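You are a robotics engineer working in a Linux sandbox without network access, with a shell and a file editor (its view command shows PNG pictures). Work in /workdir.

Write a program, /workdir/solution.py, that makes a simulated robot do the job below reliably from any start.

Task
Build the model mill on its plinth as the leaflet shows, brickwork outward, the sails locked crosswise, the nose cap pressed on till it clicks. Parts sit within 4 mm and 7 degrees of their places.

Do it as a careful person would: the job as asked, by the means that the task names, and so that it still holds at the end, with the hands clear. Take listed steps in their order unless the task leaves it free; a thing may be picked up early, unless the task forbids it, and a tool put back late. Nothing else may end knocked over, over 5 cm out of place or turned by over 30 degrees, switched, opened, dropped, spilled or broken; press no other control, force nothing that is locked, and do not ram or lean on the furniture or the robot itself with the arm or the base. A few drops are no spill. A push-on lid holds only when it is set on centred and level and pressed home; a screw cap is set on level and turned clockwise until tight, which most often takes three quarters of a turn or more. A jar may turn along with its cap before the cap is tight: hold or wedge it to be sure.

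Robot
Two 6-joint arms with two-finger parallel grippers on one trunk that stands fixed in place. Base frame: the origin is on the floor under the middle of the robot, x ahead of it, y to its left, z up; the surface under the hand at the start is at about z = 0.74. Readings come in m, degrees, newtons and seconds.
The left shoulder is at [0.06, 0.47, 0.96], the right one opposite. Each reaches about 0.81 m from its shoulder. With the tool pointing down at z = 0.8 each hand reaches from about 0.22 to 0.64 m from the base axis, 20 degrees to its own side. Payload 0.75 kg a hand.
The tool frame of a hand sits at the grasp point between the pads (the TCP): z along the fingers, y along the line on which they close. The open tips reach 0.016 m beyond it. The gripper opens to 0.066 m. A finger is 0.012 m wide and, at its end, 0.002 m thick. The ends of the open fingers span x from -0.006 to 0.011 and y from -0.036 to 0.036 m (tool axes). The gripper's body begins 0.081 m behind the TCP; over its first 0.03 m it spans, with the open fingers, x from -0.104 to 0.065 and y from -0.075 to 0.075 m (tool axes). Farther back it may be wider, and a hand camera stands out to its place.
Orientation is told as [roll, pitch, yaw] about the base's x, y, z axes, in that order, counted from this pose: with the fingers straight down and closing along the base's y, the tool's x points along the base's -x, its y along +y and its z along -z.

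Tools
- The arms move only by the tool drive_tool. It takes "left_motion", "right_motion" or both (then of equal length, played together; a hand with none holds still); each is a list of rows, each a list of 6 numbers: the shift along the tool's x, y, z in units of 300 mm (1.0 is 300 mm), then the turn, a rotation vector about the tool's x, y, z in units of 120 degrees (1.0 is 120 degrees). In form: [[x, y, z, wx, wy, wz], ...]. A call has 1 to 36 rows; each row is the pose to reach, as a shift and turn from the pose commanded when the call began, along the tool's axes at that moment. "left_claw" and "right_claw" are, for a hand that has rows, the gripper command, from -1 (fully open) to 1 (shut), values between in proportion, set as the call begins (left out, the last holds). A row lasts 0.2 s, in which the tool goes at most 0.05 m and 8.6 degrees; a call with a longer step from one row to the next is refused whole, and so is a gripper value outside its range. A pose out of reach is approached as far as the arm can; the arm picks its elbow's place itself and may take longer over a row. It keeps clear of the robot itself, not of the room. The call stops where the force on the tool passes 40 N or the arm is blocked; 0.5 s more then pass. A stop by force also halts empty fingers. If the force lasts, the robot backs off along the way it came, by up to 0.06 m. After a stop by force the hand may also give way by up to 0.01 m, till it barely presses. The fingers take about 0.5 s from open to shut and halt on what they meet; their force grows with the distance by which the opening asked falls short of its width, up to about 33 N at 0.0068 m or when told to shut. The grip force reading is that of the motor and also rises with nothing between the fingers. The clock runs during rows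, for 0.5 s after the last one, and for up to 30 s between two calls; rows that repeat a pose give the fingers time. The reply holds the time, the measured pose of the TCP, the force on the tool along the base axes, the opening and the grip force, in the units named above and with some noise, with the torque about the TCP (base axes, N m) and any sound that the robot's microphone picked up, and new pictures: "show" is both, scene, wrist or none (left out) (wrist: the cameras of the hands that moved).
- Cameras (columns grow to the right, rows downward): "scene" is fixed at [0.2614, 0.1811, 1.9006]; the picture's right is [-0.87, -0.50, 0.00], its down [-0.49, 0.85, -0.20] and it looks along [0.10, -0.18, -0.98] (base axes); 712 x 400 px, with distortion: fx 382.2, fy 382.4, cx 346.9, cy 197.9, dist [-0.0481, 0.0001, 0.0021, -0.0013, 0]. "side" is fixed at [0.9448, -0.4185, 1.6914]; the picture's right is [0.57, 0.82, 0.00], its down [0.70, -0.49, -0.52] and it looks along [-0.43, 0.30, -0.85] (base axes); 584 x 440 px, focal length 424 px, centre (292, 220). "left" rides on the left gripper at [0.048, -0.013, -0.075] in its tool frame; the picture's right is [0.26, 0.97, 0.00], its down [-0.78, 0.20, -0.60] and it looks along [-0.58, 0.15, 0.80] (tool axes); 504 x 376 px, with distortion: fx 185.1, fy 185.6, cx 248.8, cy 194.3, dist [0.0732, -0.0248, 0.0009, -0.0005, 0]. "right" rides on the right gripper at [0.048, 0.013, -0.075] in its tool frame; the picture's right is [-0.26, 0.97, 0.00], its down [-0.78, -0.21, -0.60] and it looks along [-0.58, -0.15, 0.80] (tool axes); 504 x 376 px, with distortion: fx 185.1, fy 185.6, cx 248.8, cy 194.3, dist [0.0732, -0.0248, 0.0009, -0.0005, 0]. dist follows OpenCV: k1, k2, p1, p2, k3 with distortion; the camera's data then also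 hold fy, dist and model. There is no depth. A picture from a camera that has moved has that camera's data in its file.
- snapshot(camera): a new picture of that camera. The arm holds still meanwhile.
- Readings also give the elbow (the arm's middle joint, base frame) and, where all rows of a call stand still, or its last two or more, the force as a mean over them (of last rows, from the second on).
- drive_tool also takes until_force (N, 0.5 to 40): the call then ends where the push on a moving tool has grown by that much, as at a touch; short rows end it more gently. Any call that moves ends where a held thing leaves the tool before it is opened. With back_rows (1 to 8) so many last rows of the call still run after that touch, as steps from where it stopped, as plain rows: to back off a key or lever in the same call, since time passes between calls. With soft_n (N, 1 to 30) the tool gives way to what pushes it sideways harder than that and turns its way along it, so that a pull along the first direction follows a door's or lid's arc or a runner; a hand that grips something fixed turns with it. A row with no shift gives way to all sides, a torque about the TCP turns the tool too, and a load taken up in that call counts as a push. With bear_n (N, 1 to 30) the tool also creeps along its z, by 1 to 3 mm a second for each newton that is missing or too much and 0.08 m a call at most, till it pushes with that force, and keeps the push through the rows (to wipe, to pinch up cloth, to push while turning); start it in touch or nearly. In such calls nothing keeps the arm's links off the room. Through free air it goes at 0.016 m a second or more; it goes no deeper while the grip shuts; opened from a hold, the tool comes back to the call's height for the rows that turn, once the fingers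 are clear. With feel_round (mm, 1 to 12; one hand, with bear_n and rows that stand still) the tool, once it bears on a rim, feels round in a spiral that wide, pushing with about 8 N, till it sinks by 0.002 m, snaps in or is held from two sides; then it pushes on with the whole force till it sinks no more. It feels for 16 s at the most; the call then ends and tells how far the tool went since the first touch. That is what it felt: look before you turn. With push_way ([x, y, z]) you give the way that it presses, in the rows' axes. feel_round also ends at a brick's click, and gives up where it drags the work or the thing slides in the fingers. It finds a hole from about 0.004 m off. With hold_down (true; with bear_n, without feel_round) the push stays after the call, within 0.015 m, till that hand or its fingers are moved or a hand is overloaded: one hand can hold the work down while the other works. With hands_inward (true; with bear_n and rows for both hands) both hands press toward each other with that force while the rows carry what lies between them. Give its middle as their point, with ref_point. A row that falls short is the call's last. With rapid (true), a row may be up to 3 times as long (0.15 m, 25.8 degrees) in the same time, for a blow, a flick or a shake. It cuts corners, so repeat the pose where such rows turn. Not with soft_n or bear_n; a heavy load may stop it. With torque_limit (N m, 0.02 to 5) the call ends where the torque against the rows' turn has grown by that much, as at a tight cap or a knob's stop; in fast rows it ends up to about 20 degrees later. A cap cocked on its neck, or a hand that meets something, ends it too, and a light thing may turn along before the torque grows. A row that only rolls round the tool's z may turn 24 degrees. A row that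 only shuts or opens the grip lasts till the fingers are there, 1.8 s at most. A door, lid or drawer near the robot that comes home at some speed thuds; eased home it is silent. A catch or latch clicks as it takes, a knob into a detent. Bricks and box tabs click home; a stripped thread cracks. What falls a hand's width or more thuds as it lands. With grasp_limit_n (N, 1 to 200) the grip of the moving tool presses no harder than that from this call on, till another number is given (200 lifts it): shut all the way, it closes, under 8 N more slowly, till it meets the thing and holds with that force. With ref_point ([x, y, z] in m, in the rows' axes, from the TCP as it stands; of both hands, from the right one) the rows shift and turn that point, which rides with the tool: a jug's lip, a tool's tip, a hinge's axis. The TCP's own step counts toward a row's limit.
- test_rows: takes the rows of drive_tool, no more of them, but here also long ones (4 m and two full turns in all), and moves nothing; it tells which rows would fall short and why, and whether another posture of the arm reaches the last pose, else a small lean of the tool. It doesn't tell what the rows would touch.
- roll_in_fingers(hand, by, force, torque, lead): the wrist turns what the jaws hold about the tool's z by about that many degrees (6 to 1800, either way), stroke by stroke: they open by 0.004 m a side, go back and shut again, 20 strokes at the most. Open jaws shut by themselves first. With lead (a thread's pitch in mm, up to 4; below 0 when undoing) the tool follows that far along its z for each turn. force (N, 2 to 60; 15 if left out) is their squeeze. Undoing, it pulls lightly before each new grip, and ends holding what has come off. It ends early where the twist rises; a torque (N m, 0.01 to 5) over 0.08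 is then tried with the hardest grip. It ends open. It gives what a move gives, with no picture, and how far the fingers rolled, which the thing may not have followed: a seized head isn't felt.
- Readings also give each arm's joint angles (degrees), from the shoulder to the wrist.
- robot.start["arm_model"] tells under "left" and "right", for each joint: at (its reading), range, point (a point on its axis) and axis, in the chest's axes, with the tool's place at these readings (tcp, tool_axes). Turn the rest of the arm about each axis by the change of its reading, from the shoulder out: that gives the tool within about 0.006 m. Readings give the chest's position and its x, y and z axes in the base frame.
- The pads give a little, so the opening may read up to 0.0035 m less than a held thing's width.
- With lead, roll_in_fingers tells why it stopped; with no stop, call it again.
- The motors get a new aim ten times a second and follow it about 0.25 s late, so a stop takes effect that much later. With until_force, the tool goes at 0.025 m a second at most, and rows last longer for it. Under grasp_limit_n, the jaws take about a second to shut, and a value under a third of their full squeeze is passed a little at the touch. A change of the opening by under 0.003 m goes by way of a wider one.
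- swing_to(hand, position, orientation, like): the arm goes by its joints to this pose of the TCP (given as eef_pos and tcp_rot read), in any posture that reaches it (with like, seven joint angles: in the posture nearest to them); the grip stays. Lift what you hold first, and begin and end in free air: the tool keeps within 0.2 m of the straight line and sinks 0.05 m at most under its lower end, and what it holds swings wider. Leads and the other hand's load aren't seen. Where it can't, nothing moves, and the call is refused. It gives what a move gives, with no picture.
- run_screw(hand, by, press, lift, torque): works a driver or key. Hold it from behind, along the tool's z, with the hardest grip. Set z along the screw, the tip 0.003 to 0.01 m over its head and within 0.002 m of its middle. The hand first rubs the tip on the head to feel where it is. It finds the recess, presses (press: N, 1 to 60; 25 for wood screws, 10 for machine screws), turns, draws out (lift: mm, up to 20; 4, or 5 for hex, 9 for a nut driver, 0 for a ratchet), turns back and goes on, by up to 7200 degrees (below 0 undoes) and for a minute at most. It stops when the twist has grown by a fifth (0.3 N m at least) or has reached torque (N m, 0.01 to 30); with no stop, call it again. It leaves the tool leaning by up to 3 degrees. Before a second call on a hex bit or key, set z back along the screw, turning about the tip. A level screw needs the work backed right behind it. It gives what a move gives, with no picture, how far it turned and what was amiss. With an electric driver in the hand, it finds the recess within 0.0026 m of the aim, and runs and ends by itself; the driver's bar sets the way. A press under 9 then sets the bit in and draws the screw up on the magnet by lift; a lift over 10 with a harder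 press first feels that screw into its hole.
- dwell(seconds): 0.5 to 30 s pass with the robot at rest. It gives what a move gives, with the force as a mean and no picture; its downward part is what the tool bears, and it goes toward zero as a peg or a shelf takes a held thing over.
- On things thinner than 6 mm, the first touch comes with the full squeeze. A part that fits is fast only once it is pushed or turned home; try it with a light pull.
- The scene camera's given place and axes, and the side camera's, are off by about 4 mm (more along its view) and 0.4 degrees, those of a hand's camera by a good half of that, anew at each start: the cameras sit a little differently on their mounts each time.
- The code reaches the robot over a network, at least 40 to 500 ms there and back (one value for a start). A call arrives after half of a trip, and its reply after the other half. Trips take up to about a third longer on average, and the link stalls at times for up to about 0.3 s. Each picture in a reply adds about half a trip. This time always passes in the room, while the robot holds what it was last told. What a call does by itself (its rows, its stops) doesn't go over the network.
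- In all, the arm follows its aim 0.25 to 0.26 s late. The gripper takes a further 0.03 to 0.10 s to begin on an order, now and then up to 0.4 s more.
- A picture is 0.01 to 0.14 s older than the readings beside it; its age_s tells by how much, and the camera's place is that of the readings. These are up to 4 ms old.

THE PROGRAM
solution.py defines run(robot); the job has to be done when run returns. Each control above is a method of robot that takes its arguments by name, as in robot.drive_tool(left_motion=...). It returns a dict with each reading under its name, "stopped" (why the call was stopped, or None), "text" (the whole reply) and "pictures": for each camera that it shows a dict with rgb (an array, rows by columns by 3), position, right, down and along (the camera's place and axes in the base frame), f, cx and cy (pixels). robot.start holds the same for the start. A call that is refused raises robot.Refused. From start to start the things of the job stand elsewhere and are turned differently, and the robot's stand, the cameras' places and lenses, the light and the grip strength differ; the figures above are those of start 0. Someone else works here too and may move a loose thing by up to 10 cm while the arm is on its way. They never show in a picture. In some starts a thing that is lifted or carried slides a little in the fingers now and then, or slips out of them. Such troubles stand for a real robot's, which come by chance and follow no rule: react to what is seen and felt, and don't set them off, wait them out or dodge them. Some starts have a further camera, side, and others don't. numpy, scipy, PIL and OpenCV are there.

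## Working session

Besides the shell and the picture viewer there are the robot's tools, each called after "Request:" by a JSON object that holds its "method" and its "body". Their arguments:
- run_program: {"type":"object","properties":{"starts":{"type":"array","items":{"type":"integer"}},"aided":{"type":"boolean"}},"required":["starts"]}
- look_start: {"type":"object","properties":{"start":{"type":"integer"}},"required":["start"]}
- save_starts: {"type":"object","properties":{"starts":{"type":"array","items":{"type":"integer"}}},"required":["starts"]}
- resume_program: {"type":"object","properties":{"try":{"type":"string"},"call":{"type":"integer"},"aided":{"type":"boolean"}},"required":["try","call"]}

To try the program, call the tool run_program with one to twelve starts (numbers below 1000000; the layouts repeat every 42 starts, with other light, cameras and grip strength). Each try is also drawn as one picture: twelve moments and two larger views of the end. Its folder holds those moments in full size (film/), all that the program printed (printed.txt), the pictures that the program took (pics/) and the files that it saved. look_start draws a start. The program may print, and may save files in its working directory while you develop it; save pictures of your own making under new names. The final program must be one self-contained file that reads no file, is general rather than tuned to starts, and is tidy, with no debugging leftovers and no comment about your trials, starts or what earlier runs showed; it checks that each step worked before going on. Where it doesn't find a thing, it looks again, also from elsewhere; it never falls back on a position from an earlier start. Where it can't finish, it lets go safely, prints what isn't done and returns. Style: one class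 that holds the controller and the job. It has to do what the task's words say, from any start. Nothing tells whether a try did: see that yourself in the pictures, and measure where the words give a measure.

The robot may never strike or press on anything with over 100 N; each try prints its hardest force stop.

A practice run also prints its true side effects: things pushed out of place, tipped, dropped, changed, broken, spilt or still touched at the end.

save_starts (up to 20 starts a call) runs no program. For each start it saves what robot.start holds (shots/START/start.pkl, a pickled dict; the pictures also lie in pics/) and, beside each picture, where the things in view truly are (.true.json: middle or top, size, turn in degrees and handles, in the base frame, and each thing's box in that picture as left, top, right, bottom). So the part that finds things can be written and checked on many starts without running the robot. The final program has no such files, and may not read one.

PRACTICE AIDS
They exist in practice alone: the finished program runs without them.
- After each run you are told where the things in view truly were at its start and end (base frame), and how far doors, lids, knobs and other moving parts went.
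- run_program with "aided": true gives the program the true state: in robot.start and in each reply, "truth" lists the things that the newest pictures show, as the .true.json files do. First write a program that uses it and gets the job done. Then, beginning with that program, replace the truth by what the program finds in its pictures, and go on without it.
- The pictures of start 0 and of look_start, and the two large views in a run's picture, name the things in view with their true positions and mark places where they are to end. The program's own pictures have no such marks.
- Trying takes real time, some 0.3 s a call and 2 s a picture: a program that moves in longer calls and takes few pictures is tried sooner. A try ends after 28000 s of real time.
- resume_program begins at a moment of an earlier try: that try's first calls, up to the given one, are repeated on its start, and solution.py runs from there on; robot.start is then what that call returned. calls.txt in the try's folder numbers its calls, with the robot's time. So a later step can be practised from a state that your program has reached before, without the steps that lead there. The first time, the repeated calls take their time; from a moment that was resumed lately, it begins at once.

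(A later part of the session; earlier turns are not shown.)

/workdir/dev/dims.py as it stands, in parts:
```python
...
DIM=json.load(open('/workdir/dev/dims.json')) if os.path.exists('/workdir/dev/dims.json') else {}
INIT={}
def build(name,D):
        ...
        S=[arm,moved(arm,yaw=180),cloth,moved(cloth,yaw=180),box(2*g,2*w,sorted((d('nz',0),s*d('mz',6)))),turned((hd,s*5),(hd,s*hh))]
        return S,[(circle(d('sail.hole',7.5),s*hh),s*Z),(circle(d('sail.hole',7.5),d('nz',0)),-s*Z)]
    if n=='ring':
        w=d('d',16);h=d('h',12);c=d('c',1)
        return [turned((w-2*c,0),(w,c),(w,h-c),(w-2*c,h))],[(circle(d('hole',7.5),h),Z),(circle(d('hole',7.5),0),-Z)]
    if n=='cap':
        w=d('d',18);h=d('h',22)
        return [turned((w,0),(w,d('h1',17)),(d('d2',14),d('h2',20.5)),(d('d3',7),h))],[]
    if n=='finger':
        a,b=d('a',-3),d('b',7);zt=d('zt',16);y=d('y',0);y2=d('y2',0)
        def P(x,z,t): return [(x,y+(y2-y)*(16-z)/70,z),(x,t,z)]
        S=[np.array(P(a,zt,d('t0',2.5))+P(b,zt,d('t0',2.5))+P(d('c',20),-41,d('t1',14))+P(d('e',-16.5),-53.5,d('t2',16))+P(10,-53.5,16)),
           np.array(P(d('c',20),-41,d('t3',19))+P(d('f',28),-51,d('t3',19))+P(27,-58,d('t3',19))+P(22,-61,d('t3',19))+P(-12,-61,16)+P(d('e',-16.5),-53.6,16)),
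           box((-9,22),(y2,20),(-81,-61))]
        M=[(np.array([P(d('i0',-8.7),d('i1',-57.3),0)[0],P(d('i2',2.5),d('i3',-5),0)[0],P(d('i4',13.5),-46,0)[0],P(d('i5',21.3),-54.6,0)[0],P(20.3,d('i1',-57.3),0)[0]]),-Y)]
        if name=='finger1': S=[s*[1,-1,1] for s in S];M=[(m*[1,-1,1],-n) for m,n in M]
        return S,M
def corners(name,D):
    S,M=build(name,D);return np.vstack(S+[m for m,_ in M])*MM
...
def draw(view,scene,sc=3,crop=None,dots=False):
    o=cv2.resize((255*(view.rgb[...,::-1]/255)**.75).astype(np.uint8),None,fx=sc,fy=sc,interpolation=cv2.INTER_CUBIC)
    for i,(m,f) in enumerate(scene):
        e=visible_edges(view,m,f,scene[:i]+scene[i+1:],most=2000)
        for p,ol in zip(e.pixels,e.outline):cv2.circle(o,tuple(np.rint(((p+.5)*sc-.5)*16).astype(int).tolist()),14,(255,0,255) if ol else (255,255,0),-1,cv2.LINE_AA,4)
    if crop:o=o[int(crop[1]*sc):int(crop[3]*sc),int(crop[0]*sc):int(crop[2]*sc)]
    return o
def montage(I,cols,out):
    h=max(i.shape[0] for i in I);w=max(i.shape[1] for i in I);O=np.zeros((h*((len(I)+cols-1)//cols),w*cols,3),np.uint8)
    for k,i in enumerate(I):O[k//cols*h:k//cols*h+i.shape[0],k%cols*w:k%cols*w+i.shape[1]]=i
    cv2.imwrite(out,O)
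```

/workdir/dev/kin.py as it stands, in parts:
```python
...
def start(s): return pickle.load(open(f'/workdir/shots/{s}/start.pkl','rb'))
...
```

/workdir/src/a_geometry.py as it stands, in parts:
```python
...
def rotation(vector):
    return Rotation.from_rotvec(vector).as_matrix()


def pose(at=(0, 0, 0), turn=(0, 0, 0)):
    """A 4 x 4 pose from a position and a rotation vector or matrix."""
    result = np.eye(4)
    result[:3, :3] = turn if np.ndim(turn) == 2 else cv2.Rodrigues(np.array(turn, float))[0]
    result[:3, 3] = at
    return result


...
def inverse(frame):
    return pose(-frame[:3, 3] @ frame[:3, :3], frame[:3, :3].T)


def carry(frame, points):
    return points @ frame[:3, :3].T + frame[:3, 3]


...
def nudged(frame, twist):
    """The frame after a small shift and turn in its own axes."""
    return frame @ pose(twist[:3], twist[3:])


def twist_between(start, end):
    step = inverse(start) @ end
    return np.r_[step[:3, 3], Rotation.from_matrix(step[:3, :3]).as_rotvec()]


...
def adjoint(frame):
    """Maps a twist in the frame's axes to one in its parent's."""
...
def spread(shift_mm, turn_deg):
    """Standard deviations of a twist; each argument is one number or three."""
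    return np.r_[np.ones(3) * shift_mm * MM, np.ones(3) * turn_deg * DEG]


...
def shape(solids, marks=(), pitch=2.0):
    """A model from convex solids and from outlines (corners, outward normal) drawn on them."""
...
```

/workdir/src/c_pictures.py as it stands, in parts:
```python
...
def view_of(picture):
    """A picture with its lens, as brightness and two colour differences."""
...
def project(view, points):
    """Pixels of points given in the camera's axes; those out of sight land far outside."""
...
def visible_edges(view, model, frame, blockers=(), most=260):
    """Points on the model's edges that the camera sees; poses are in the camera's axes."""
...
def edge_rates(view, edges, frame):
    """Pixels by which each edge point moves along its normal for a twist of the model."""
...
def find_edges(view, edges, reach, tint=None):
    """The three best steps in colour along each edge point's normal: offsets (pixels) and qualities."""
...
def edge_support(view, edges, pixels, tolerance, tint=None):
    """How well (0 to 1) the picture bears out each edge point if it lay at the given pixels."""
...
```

View /workdir/tmp/a.png

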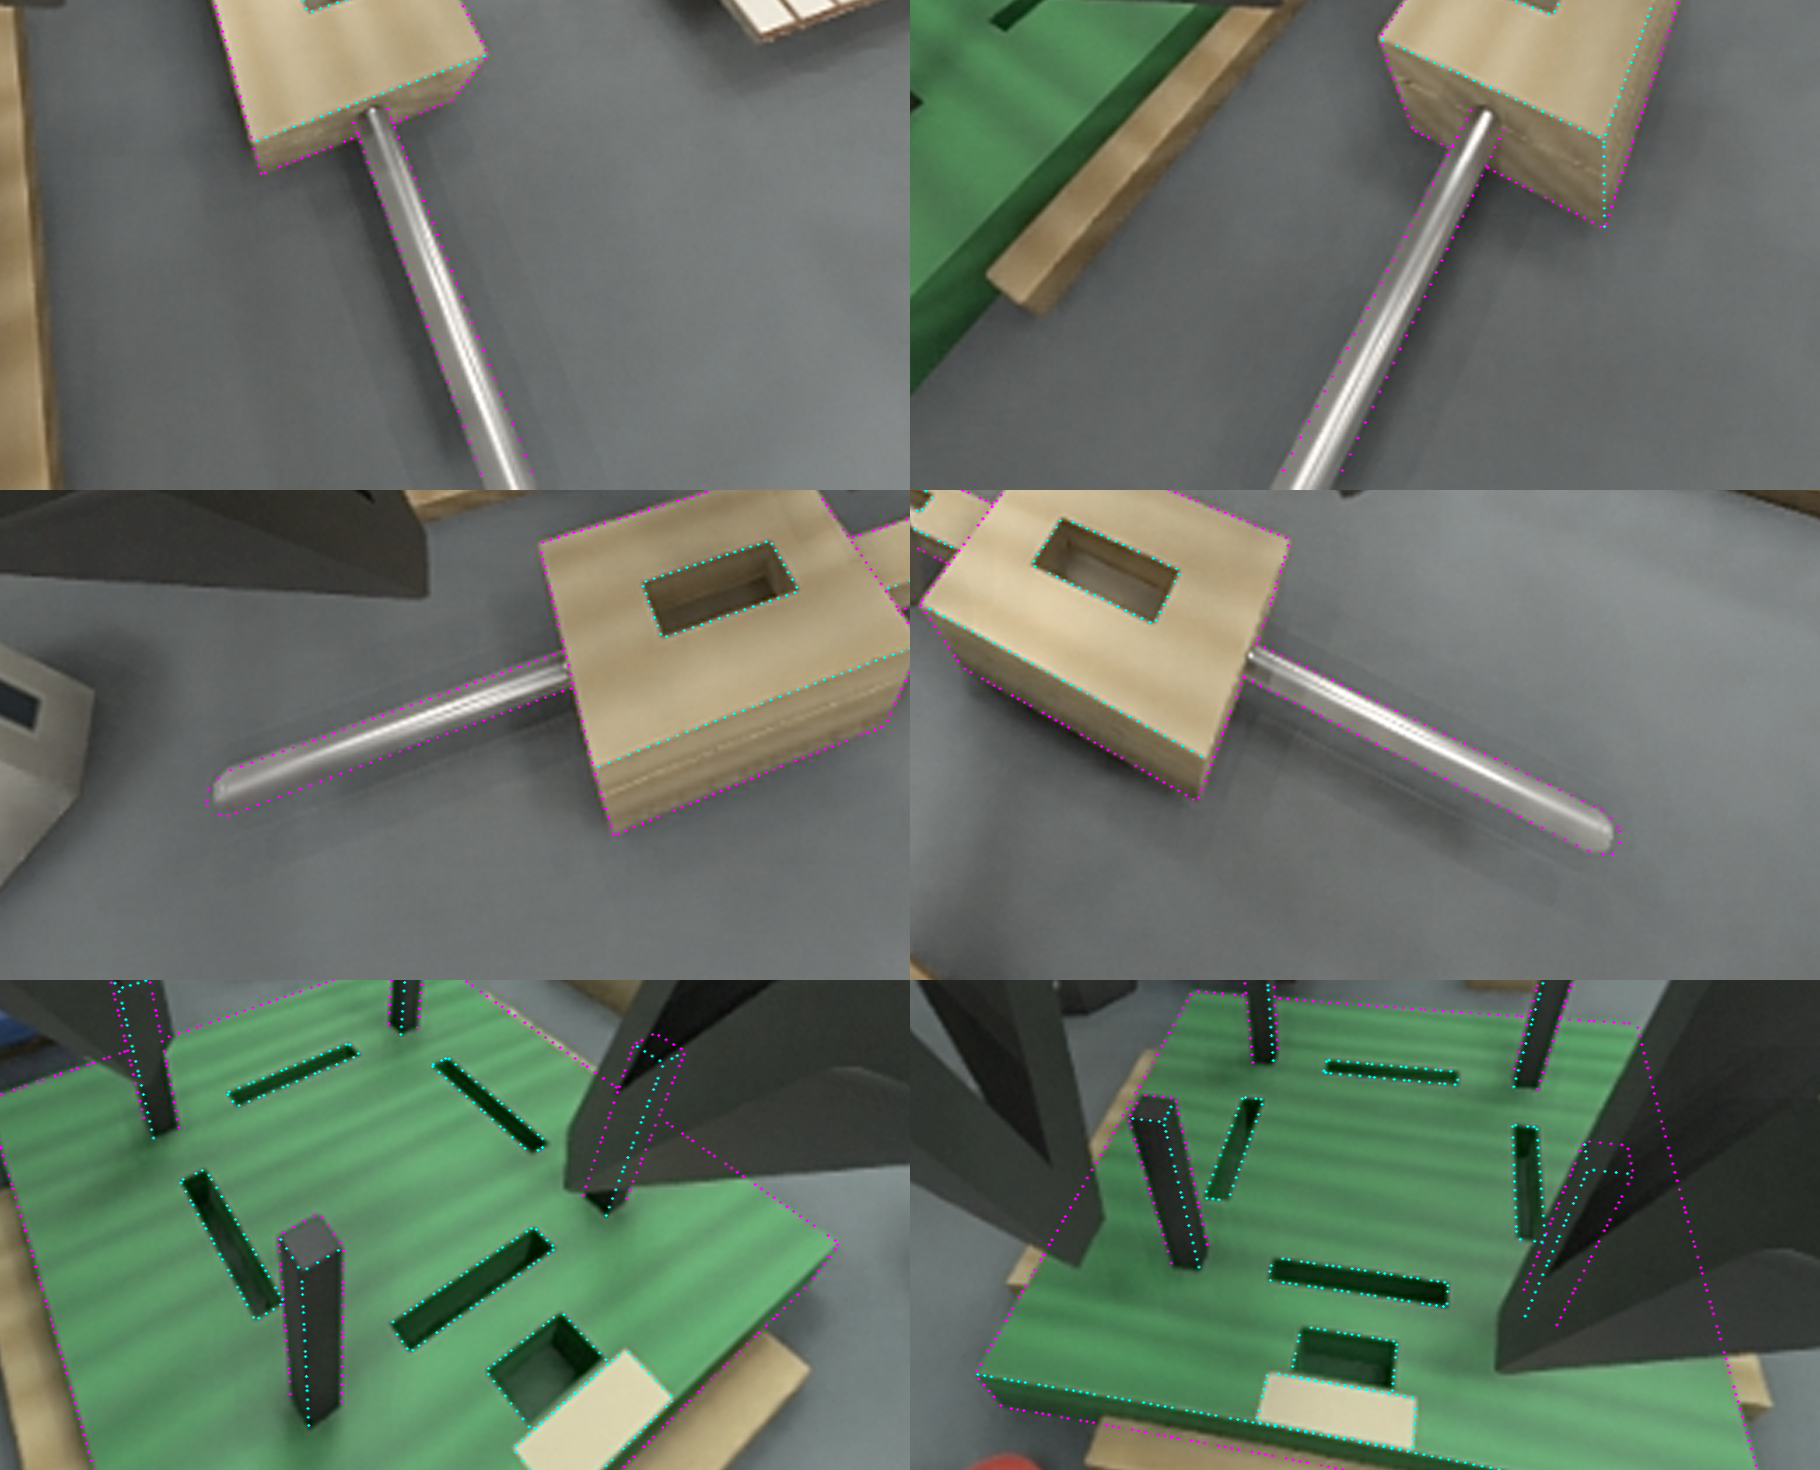

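```bash
cd /workdir/dev; export OMP_NUM_THREADS=1
cat > ../tmp/f.py <<'E'
import sys;sys.path.insert(0,'/workdir/dev')
from ba import *
L=pickle.load(open('/workdir/runs/010_start513/log.pkl','rb'));I=[]
for n,h,G,_,r in L:
    if n=='gap':
        print(h,list(r['pictures']),r[h+'_finger_gap'])
        if h=='right':
            i=r['pictures'][h]['rgb'][100:,:,::-1];I.append(cv2.resize((255*np.clip(i/140,0,1)**.7).astype(np.uint8),None,fx=1.8,fy=1.8,interpolation=cv2.INTER_CUBIC))
montage(I[:6],2,'../tmp/a.png')
E
python ../tmp/f.py
```

```text
left ['left'] 0.0661
left ['left'] 0.0499
left ['left'] 0.033
left ['left'] 0.0159
left ['left'] 0.0058
left ['left'] 0.0
left ['left'] 0.0659
right ['right'] 0.0661
right ['right'] 0.0502
right ['right'] 0.033
right ['right'] 0.0163
right ['right'] 0.006
right ['right'] 0.0
right ['right'] 0.066
```

View /workdir/tmp/a.png

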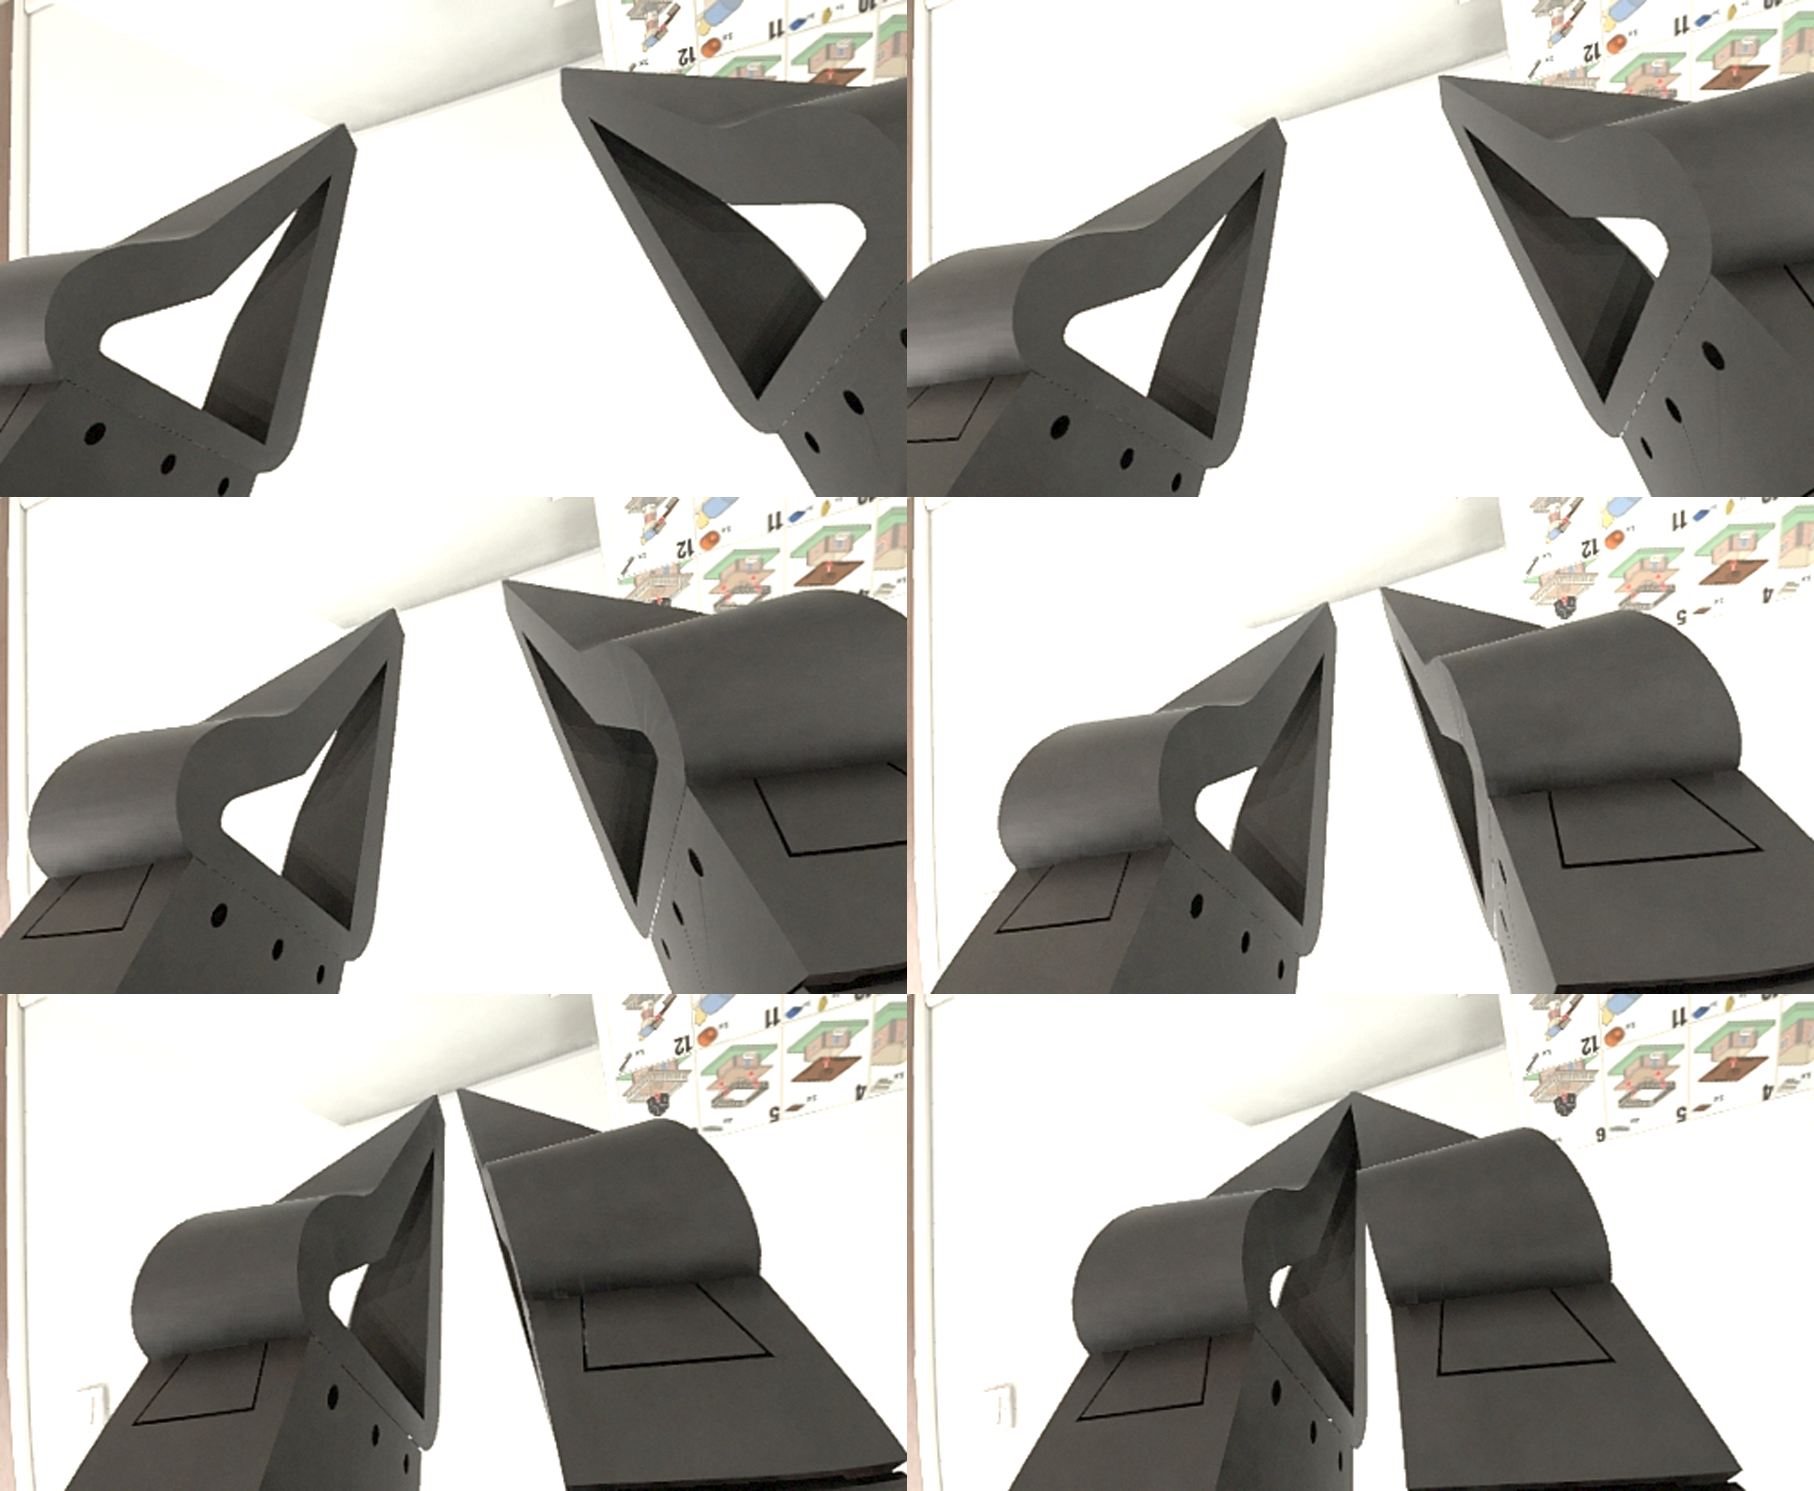

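```bash
cd /workdir/dev; export OMP_NUM_THREADS=1; cat > ../tmp/f.py <<'E'
import sys;sys.path.insert(0,'/workdir/dev')
from ba import *
from scipy.optimize import least_squares
L=pickle.load(open('/workdir/runs/010_start513/log.pkl','rb'))
v=view_of([r for n,h,G,_,r in L if n=='gap' and h=='right'][0]['pictures']['right'])
MT=pose([.048,.0125,-.0745],[-.44807,-.58357,1.75934]);G=[66.1,50.2,33,16.3,6,0]
O={'A':[(-1,345,124),(-1,397,609),(-1,440,1095),(1,562,68),(1,503,581),(1,457,1089)],
'B':[(-1,356,149),(-1,404,635),(1,562,100),(1,506,612)],
'apex':[(-1,330,177),(-1,386,661),(-1,433,1148),(1,589,117),(1,523,631)],
'base':[(-1,265,443),(-1,350,931),(-1,424,1420),(1,758,400),(1,637,905)],
'kink':[(-1,213,294),(-1,304,773),(1,728,204),(1,596,724),(-1,1162,287)],
'okink':[(-1,190,238),(-1,1142,229),(-1,285,716),(1,722,127),(1,1562,142),(1,580,652)],
'kb':[(-1,63,380),(-1,193,857),(-1,305,1333),(1,684,793),(1,528,1300)],
'kbo':[(-1,49,878),(-1,150,1357),(1,761,1277),(1,1738,768),(-1,1018,870)],
'h0':[(-1,94,433),(-1,219,915),(1,696,862),(1,1713,355)],
'h2':[(-1,223,485),(-1,321,973),(1,812,441)],
'heel':[(-1,256,471),(-1,345,961),(1,778,432),(1,1620,437),(-1,1207,468)],
'r0':[(-1,23,937),(-1,133,1423),(1,771,1356),(1,1760,850)],
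'r1':[(-1,124,930),(-1,253,1409),(1,585,1370),(1,1564,866),(1,792,855)],
'end':[(1,568,1487),(1,806,975),(1,1554,985),(1,1407,1484)],
'endo':[(1,1770,1470),(1,910,1463)]}
K=list(O)
def f(x):
    m=inverse(nudged(MT,x[:6]));R=[x[:6]/spread(2,.3)*.5]
    for i,k in enumerate(K):
        for s,u,w in O[k]:
            t=int(u//907)+2*int(w//497);t=4 if (u,w)==(910,1463) else t;p=x[6+3*i:9+3*i]*[1,s,1]+[0,s*G[t]/2,0]
            R.append(project(v,carry(m,p*MM))-[(u-907*(t%2)+.5)/1.8-.5,(w%497+.5)/1.8+99.5])
    return np.concatenate(R)
r=least_squares(f,np.r_[np.zeros(6),np.tile([0,0,-30.],len(K))],x_scale=np.r_[np.ones(6)*1e-3,np.ones(3*len(K))]);print(r.x[:3]*1e3,r.x[3:6]/DEG,r.fun.std())
for i,k in enumerate(K):print(k,r.x[6+3*i:9+3*i].round(1))
m=nudged(MT,r.x[:6]);import kin
c=[r_ for n,h,G_,_,r_ in L if n=='gap' and h=='right'][0]['pictures']['right'];c=dict(c,position=m[:3,3],right=m[:3,0],down=m[:3,1],along=m[:3,2])
def onplane(t,s,pts,y=0):
    for u,w in pts:
        d=kin.ray(c,[(u-907*(t%2)+.5)/1.8-.5,(w%497+.5)/1.8+99.5])[0];p=m[:3,3]+d*(s*(G[t]/2+y)*MM-m[1,3])/d[1];print((p[[0,2]]*1e3).round(1),end='')
    print()
onplane(0,-1,[(210,228),(170,242),(110,248),(75,265),(52,298),(45,330),(50,362),(298,440),(288,461),(272,471),(249,496),(125,319),(104,333),(100,352),(110,362)],.3)
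E
python ../tmp/f.py
```

```text
[-0.80471158  0.1710108   0.12793018] [-0.05241768 -0.15114943 -0.1277181 ] 0.95669620476223
A [ 6.7  0.1 19. ]
B [-1.4 -0.4 16. ]
apex [ 1.1  2.1 -0.5]
base [-18.6   7.4 -53.4]
kink [  9.2   6.1 -41. ]
okink [ 18.6   5.9 -36.9]
kb [ 17.9   8.2 -56.9]
kbo [ 17.7  27.2 -56.7]
h0 [ 10.9   8.1 -59.9]
h2 [-12.4   7.5 -60. ]
heel [-18.8   7.3 -57.2]
r0 [ 17.8  23.8 -62.7]
r1 [ 17.7  11.6 -62.7]
end [ 18.8   7.8 -69. ]
endo [ 13.1  30.  -68.2]
[ 20.3 -37.9][ 23.4 -43.3][ 28.1 -48.1][ 29.3 -51.3][ 28.6 -54.7][ 26.9 -57. ][ 24.6 -58.9][-17.7 -53.7][-16.7 -56.7][-13.3 -58.7][-10.  -62.1][ 21.5 -52.9][ 22.3 -54.9][ 21.3 -56.4][ 19.7 -56.7]
```

```bash
cd /workdir/dev; export OMP_NUM_THREADS=1; sed -i 's/(110,362)\],.3)/(110,362)],7.2)/' ../tmp/f.py; python ../tmp/f.py | tail -1
python - <<'E'
import re,json
s=open('dims.py').read()
i=s.index("    if n=='finger':");j=s.index("        if name=='finger1'")
s=s[:i]+'''    if n=='finger':
        zt=d('zt',16);y=d('y',0);sl=d('sl',7.5)
        def I(x,z): return (x,y+sl*(16-z)/72,z)
        def P(x,z,t): return [I(x,z),(x,t,z)]
        T=d('T',27);kx,kz,kr=d('kx',15.5),d('kz',-50),d('kr',7.3)
        S=[np.array(P(d('a',-3),zt,d('t0',2))+P(d('b',7),zt,d('t0',2))+P(d('c',18.6),-40,d('t1',20))+P(d('e',-21),-53,d('t2',22))+P(d('e2',-18.8),-57,d('t2',22))+P(12,-57,22)),
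           np.array(sum([P(kx+kr*np.cos(a),kz+kr*np.sin(a),T) for a in np.arange(16)*np.pi/8],[])),
           np.array(sum([P(x,z,d('T2',29)) for x in(d('x0',-17),d('x1',18)) for z in(-57,-69)],[]))]
        M=[(np.array([I(d('i0',-18.6),d('i1',-53.4)),I(d('i2',1.1),d('i3',-.5)),I(d('i4',9.2),d('i5',-41)),I(d('i6',15.5),d('i7',-50)),I(d('i8',14),d('i1',-53.4))]),-Y)]
'''+s[j:]
open('dims.py','w').write(s)
D=json.load(open('dims.json'));D={k:v for k,v in D.items() if not k.startswith('finger')};D['head.se']=83;json.dump(D,open('dims.json','w'))
E
cat > fing.py <<'E'
from ba import *
import kin
MOUNT={h:pose([.048,y,-.0745],v) for h,y,v in(('left',-.0125,[-.54422,-.41922,1.26466]),('right',.0125,[-.44807,-.58357,1.75934]))}
pics=[]
for s in(513,2):
    for n,h,G,_,r in pickle.load(open(f'/workdir/runs/010_start{s}/log.pkl','rb')):
        if n=='gap':pics.append((s,h,r[h+'_finger_gap'],view_of(r['pictures'][h])))
for s in list(range(3,40))+[345,471,177]:
    r=kin.start(s)
    for h in MOUNT:pics.append((s,h,.066,view_of(r['pictures'][h])))
MT={(s,h):MOUNT[h] for s,h,_,_ in pics};F=['finger0','finger1']
def scene(M,s,h,g): m=inverse(MT[s,h]);return [(M[0],m@pose(Y*g/2)),(M[1],m@pose(-Y*g/2))]
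rng=np.random.default_rng(0)
def coarse():
  M=[shape(*build(n,DIM),pitch=.7) for n in F]
  for s,h,g,v in pics:
    if g<.06:continue
    MT[s,h]=MOUNT[h];sc=scene(M,s,h,g);E=[visible_edges(v,m,f,most=120) for m,f in sc];sig=np.diag(spread(2,.3)**2)
    pts=np.vstack([carry(f,e.points) for e,(m,f) in zip(E,sc)]);e=Record(normals=np.vstack([e.normals for e in E]));m=np.zeros(6)
    for tol,n in((10,1000),(8,400),(6,400),(5,400),(4,400),(4,400)):
        tw=rng.multivariate_normal(m,sig,n);tw[0]=m
        q=edge_support(v,e,project(v,(pts[None]-tw[:,None,:3])@rotation(tw[:,3:])),tol).mean(1)
        b=np.argsort(-q)[:25];m=tw[b[0]];sig=np.cov(tw[b].T)
    MT[s,h]=nudged(MT[s,h],m)
def fit(sched,use):
  for reach,sg in sched:
    M=[shape(*build(n,DIM),pitch=.7) for n in F];keys=[k for k in INIT if k.startswith('finger')]
    dV=[[(corners(n,{**DIM,k:DIM.get(k,INIT[k])+1e-3})-corners(n,DIM))*1e3 for k in keys] for n in F]
    nd=len(keys);ix={k:nd+6*i for i,k in enumerate(MT)};N=nd+6*len(ix);H=np.zeros((N,N));b=np.zeros(N);H[range(nd),range(nd)]=.5;st=[]
    for k in MT:i=ix[k]+np.arange(6);w=1/spread(2,.25)**2;H[i,i]+=w;b[i]+=w*twist_between(MT[k],MOUNT[k[1]])
    for s,h,g,v in use:
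        sc=scene(M,s,h,g)
        for j,(mod,f) in enumerate(sc):
            e=visible_edges(v,mod,f,[sc[1-j]],most=150)
            d,q=find_edges(v,e,reach);w=q*np.exp(-.5*(d/sg)**2);w=w/(w.sum(1,keepdims=True)+.15);W=w.sum(1);r=(w*d).sum(1)/(W+1e-9)
            J=edge_rates(v,e,f);a,bb,sh=[x[e.chosen] for x in mod.source]
            JJ=np.column_stack([-J@adjoint(inverse(f))]+[np.sum((g_[a]*(1-sh)+g_[bb]*sh)*J[:,:3],1) for g_ in dV[j]]);I=np.r_[ix[s,h]+np.arange(6),range(nd)]
            k=W/max(sg,1)**2*.1*np.where(e.crease,.3,1);H[np.ix_(I,I)]+=JJ.T@(JJ*k[:,None]);b[I]+=JJ.T@(k*r);st.append((len(W),W.sum(),(W*r*r).sum()))
    x=np.linalg.solve(H,b)
    for j,k in enumerate(keys):DIM[k]=round(DIM.get(k,INIT[k])+x[j],3)
    for k in MT:MT[k]=nudged(MT[k],x[ix[k]:ix[k]+6])
  t=np.sum(st,0);print(t[1]/t[0],np.sqrt(t[2]/t[1]),{k[7:]:round(float(DIM[k]),1) for k in keys});return M
coarse();fit([(12,5)]*4+[(8,3)]*4+[(5,2)]*3,pics[:28]);coarse();M=fit([(8,3)]*3+[(5,1.5)]*4+[(3,1)]*4,pics)
for h in MOUNT:
    T=np.array([twist_between(MOUNT[h],m) for (s,hh),m in MT.items() if hh==h])/spread(1,1);print(h,T.mean(0).round(2),T.std(0).round(2),np.abs(T).max(0).round(2))
json.dump(DIM,open('dims.json','w'));pickle.dump(MT,open('../tmp/mt.pkl','wb'))
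montage([draw(v,scene(M,s,h,g),1.8,(0,100,504,376)) for s,h,g,v in[pics[i] for i in(7,9,11,2,30,41)]],2,'../tmp/a.png')
E
time python fing.py
```

```text
[ 16.  -32.3][ 19.7 -38.5][ 25.1 -44.1][ 26.5 -47.8][ 25.6 -51.6][ 23.7 -54.3][ 21.  -56.5][-27.8 -50.5][-26.6 -54. ][-22.7 -56.2][-18.9 -60.2][ 17.4 -49.6][ 18.3 -51.9][ 17.2 -53.6][ 15.4 -54. ]
0.7906656863605036 1.1823950922920419 {'zt': 18.2, 'y': 0.5, 'sl': 6.2, 'T': 25.5, 'kx': 17.5, 'kz': -48.4, 'kr': 9.4, 'a': -5.7, 't0': 1.8, 'b': 7.2, 'c': 19.4, 't1': 25.8, 'e': -19.9, 't2': 22.0, 'e2': -24.5, 'x0': -18.6, 'x1': 18.7, 'T2': 30.7, 'i0': -17.1, 'i1': -53.9, 'i2': 0.8, 'i3': -0.1, 'i4': 9.8, 'i5': -41.4, 'i6': 19.3, 'i7': -51.5, 'i8': 18.3}
0.7275966373365904 0.4964737202586253 {'zt': 17.2, 'y': -0.2, 'sl': 7.3, 'T': 25.9, 'kx': 18.9, 'kz': -48.5, 'kr': 9.0, 'a': -1.1, 't0': 1.4, 'b': 9.0, 'c': 20.2, 't1': 27.1, 'e': -19.9, 't2': 21.9, 'e2': -27.5, 'x0': -18.3, 'x1': 19.4, 'T2': 32.1, 'i0': -16.7, 'i1': -54.0, 'i2': 2.8, 'i3': -0.5, 'i4': 11.0, 'i5': -41.7, 'i6': 20.2, 'i7': -51.6, 'i8': 19.1}
left [ 0.34 -0.78  1.45 -0.03  0.01  0.01] [1.23 1.1  2.74 0.06 0.05 0.09] [3.29 3.72 7.25 0.26 0.11 0.21]
right [-0.29 -0.88  0.98 -0.04  0.05 -0.01] [1.29 1.33 2.45 0.06 0.06 0.12] [3.43 3.86 5.1  0.15 0.15 0.23]
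real	0m31.497s
user	0m27.330s
sys	0m4.075s
```

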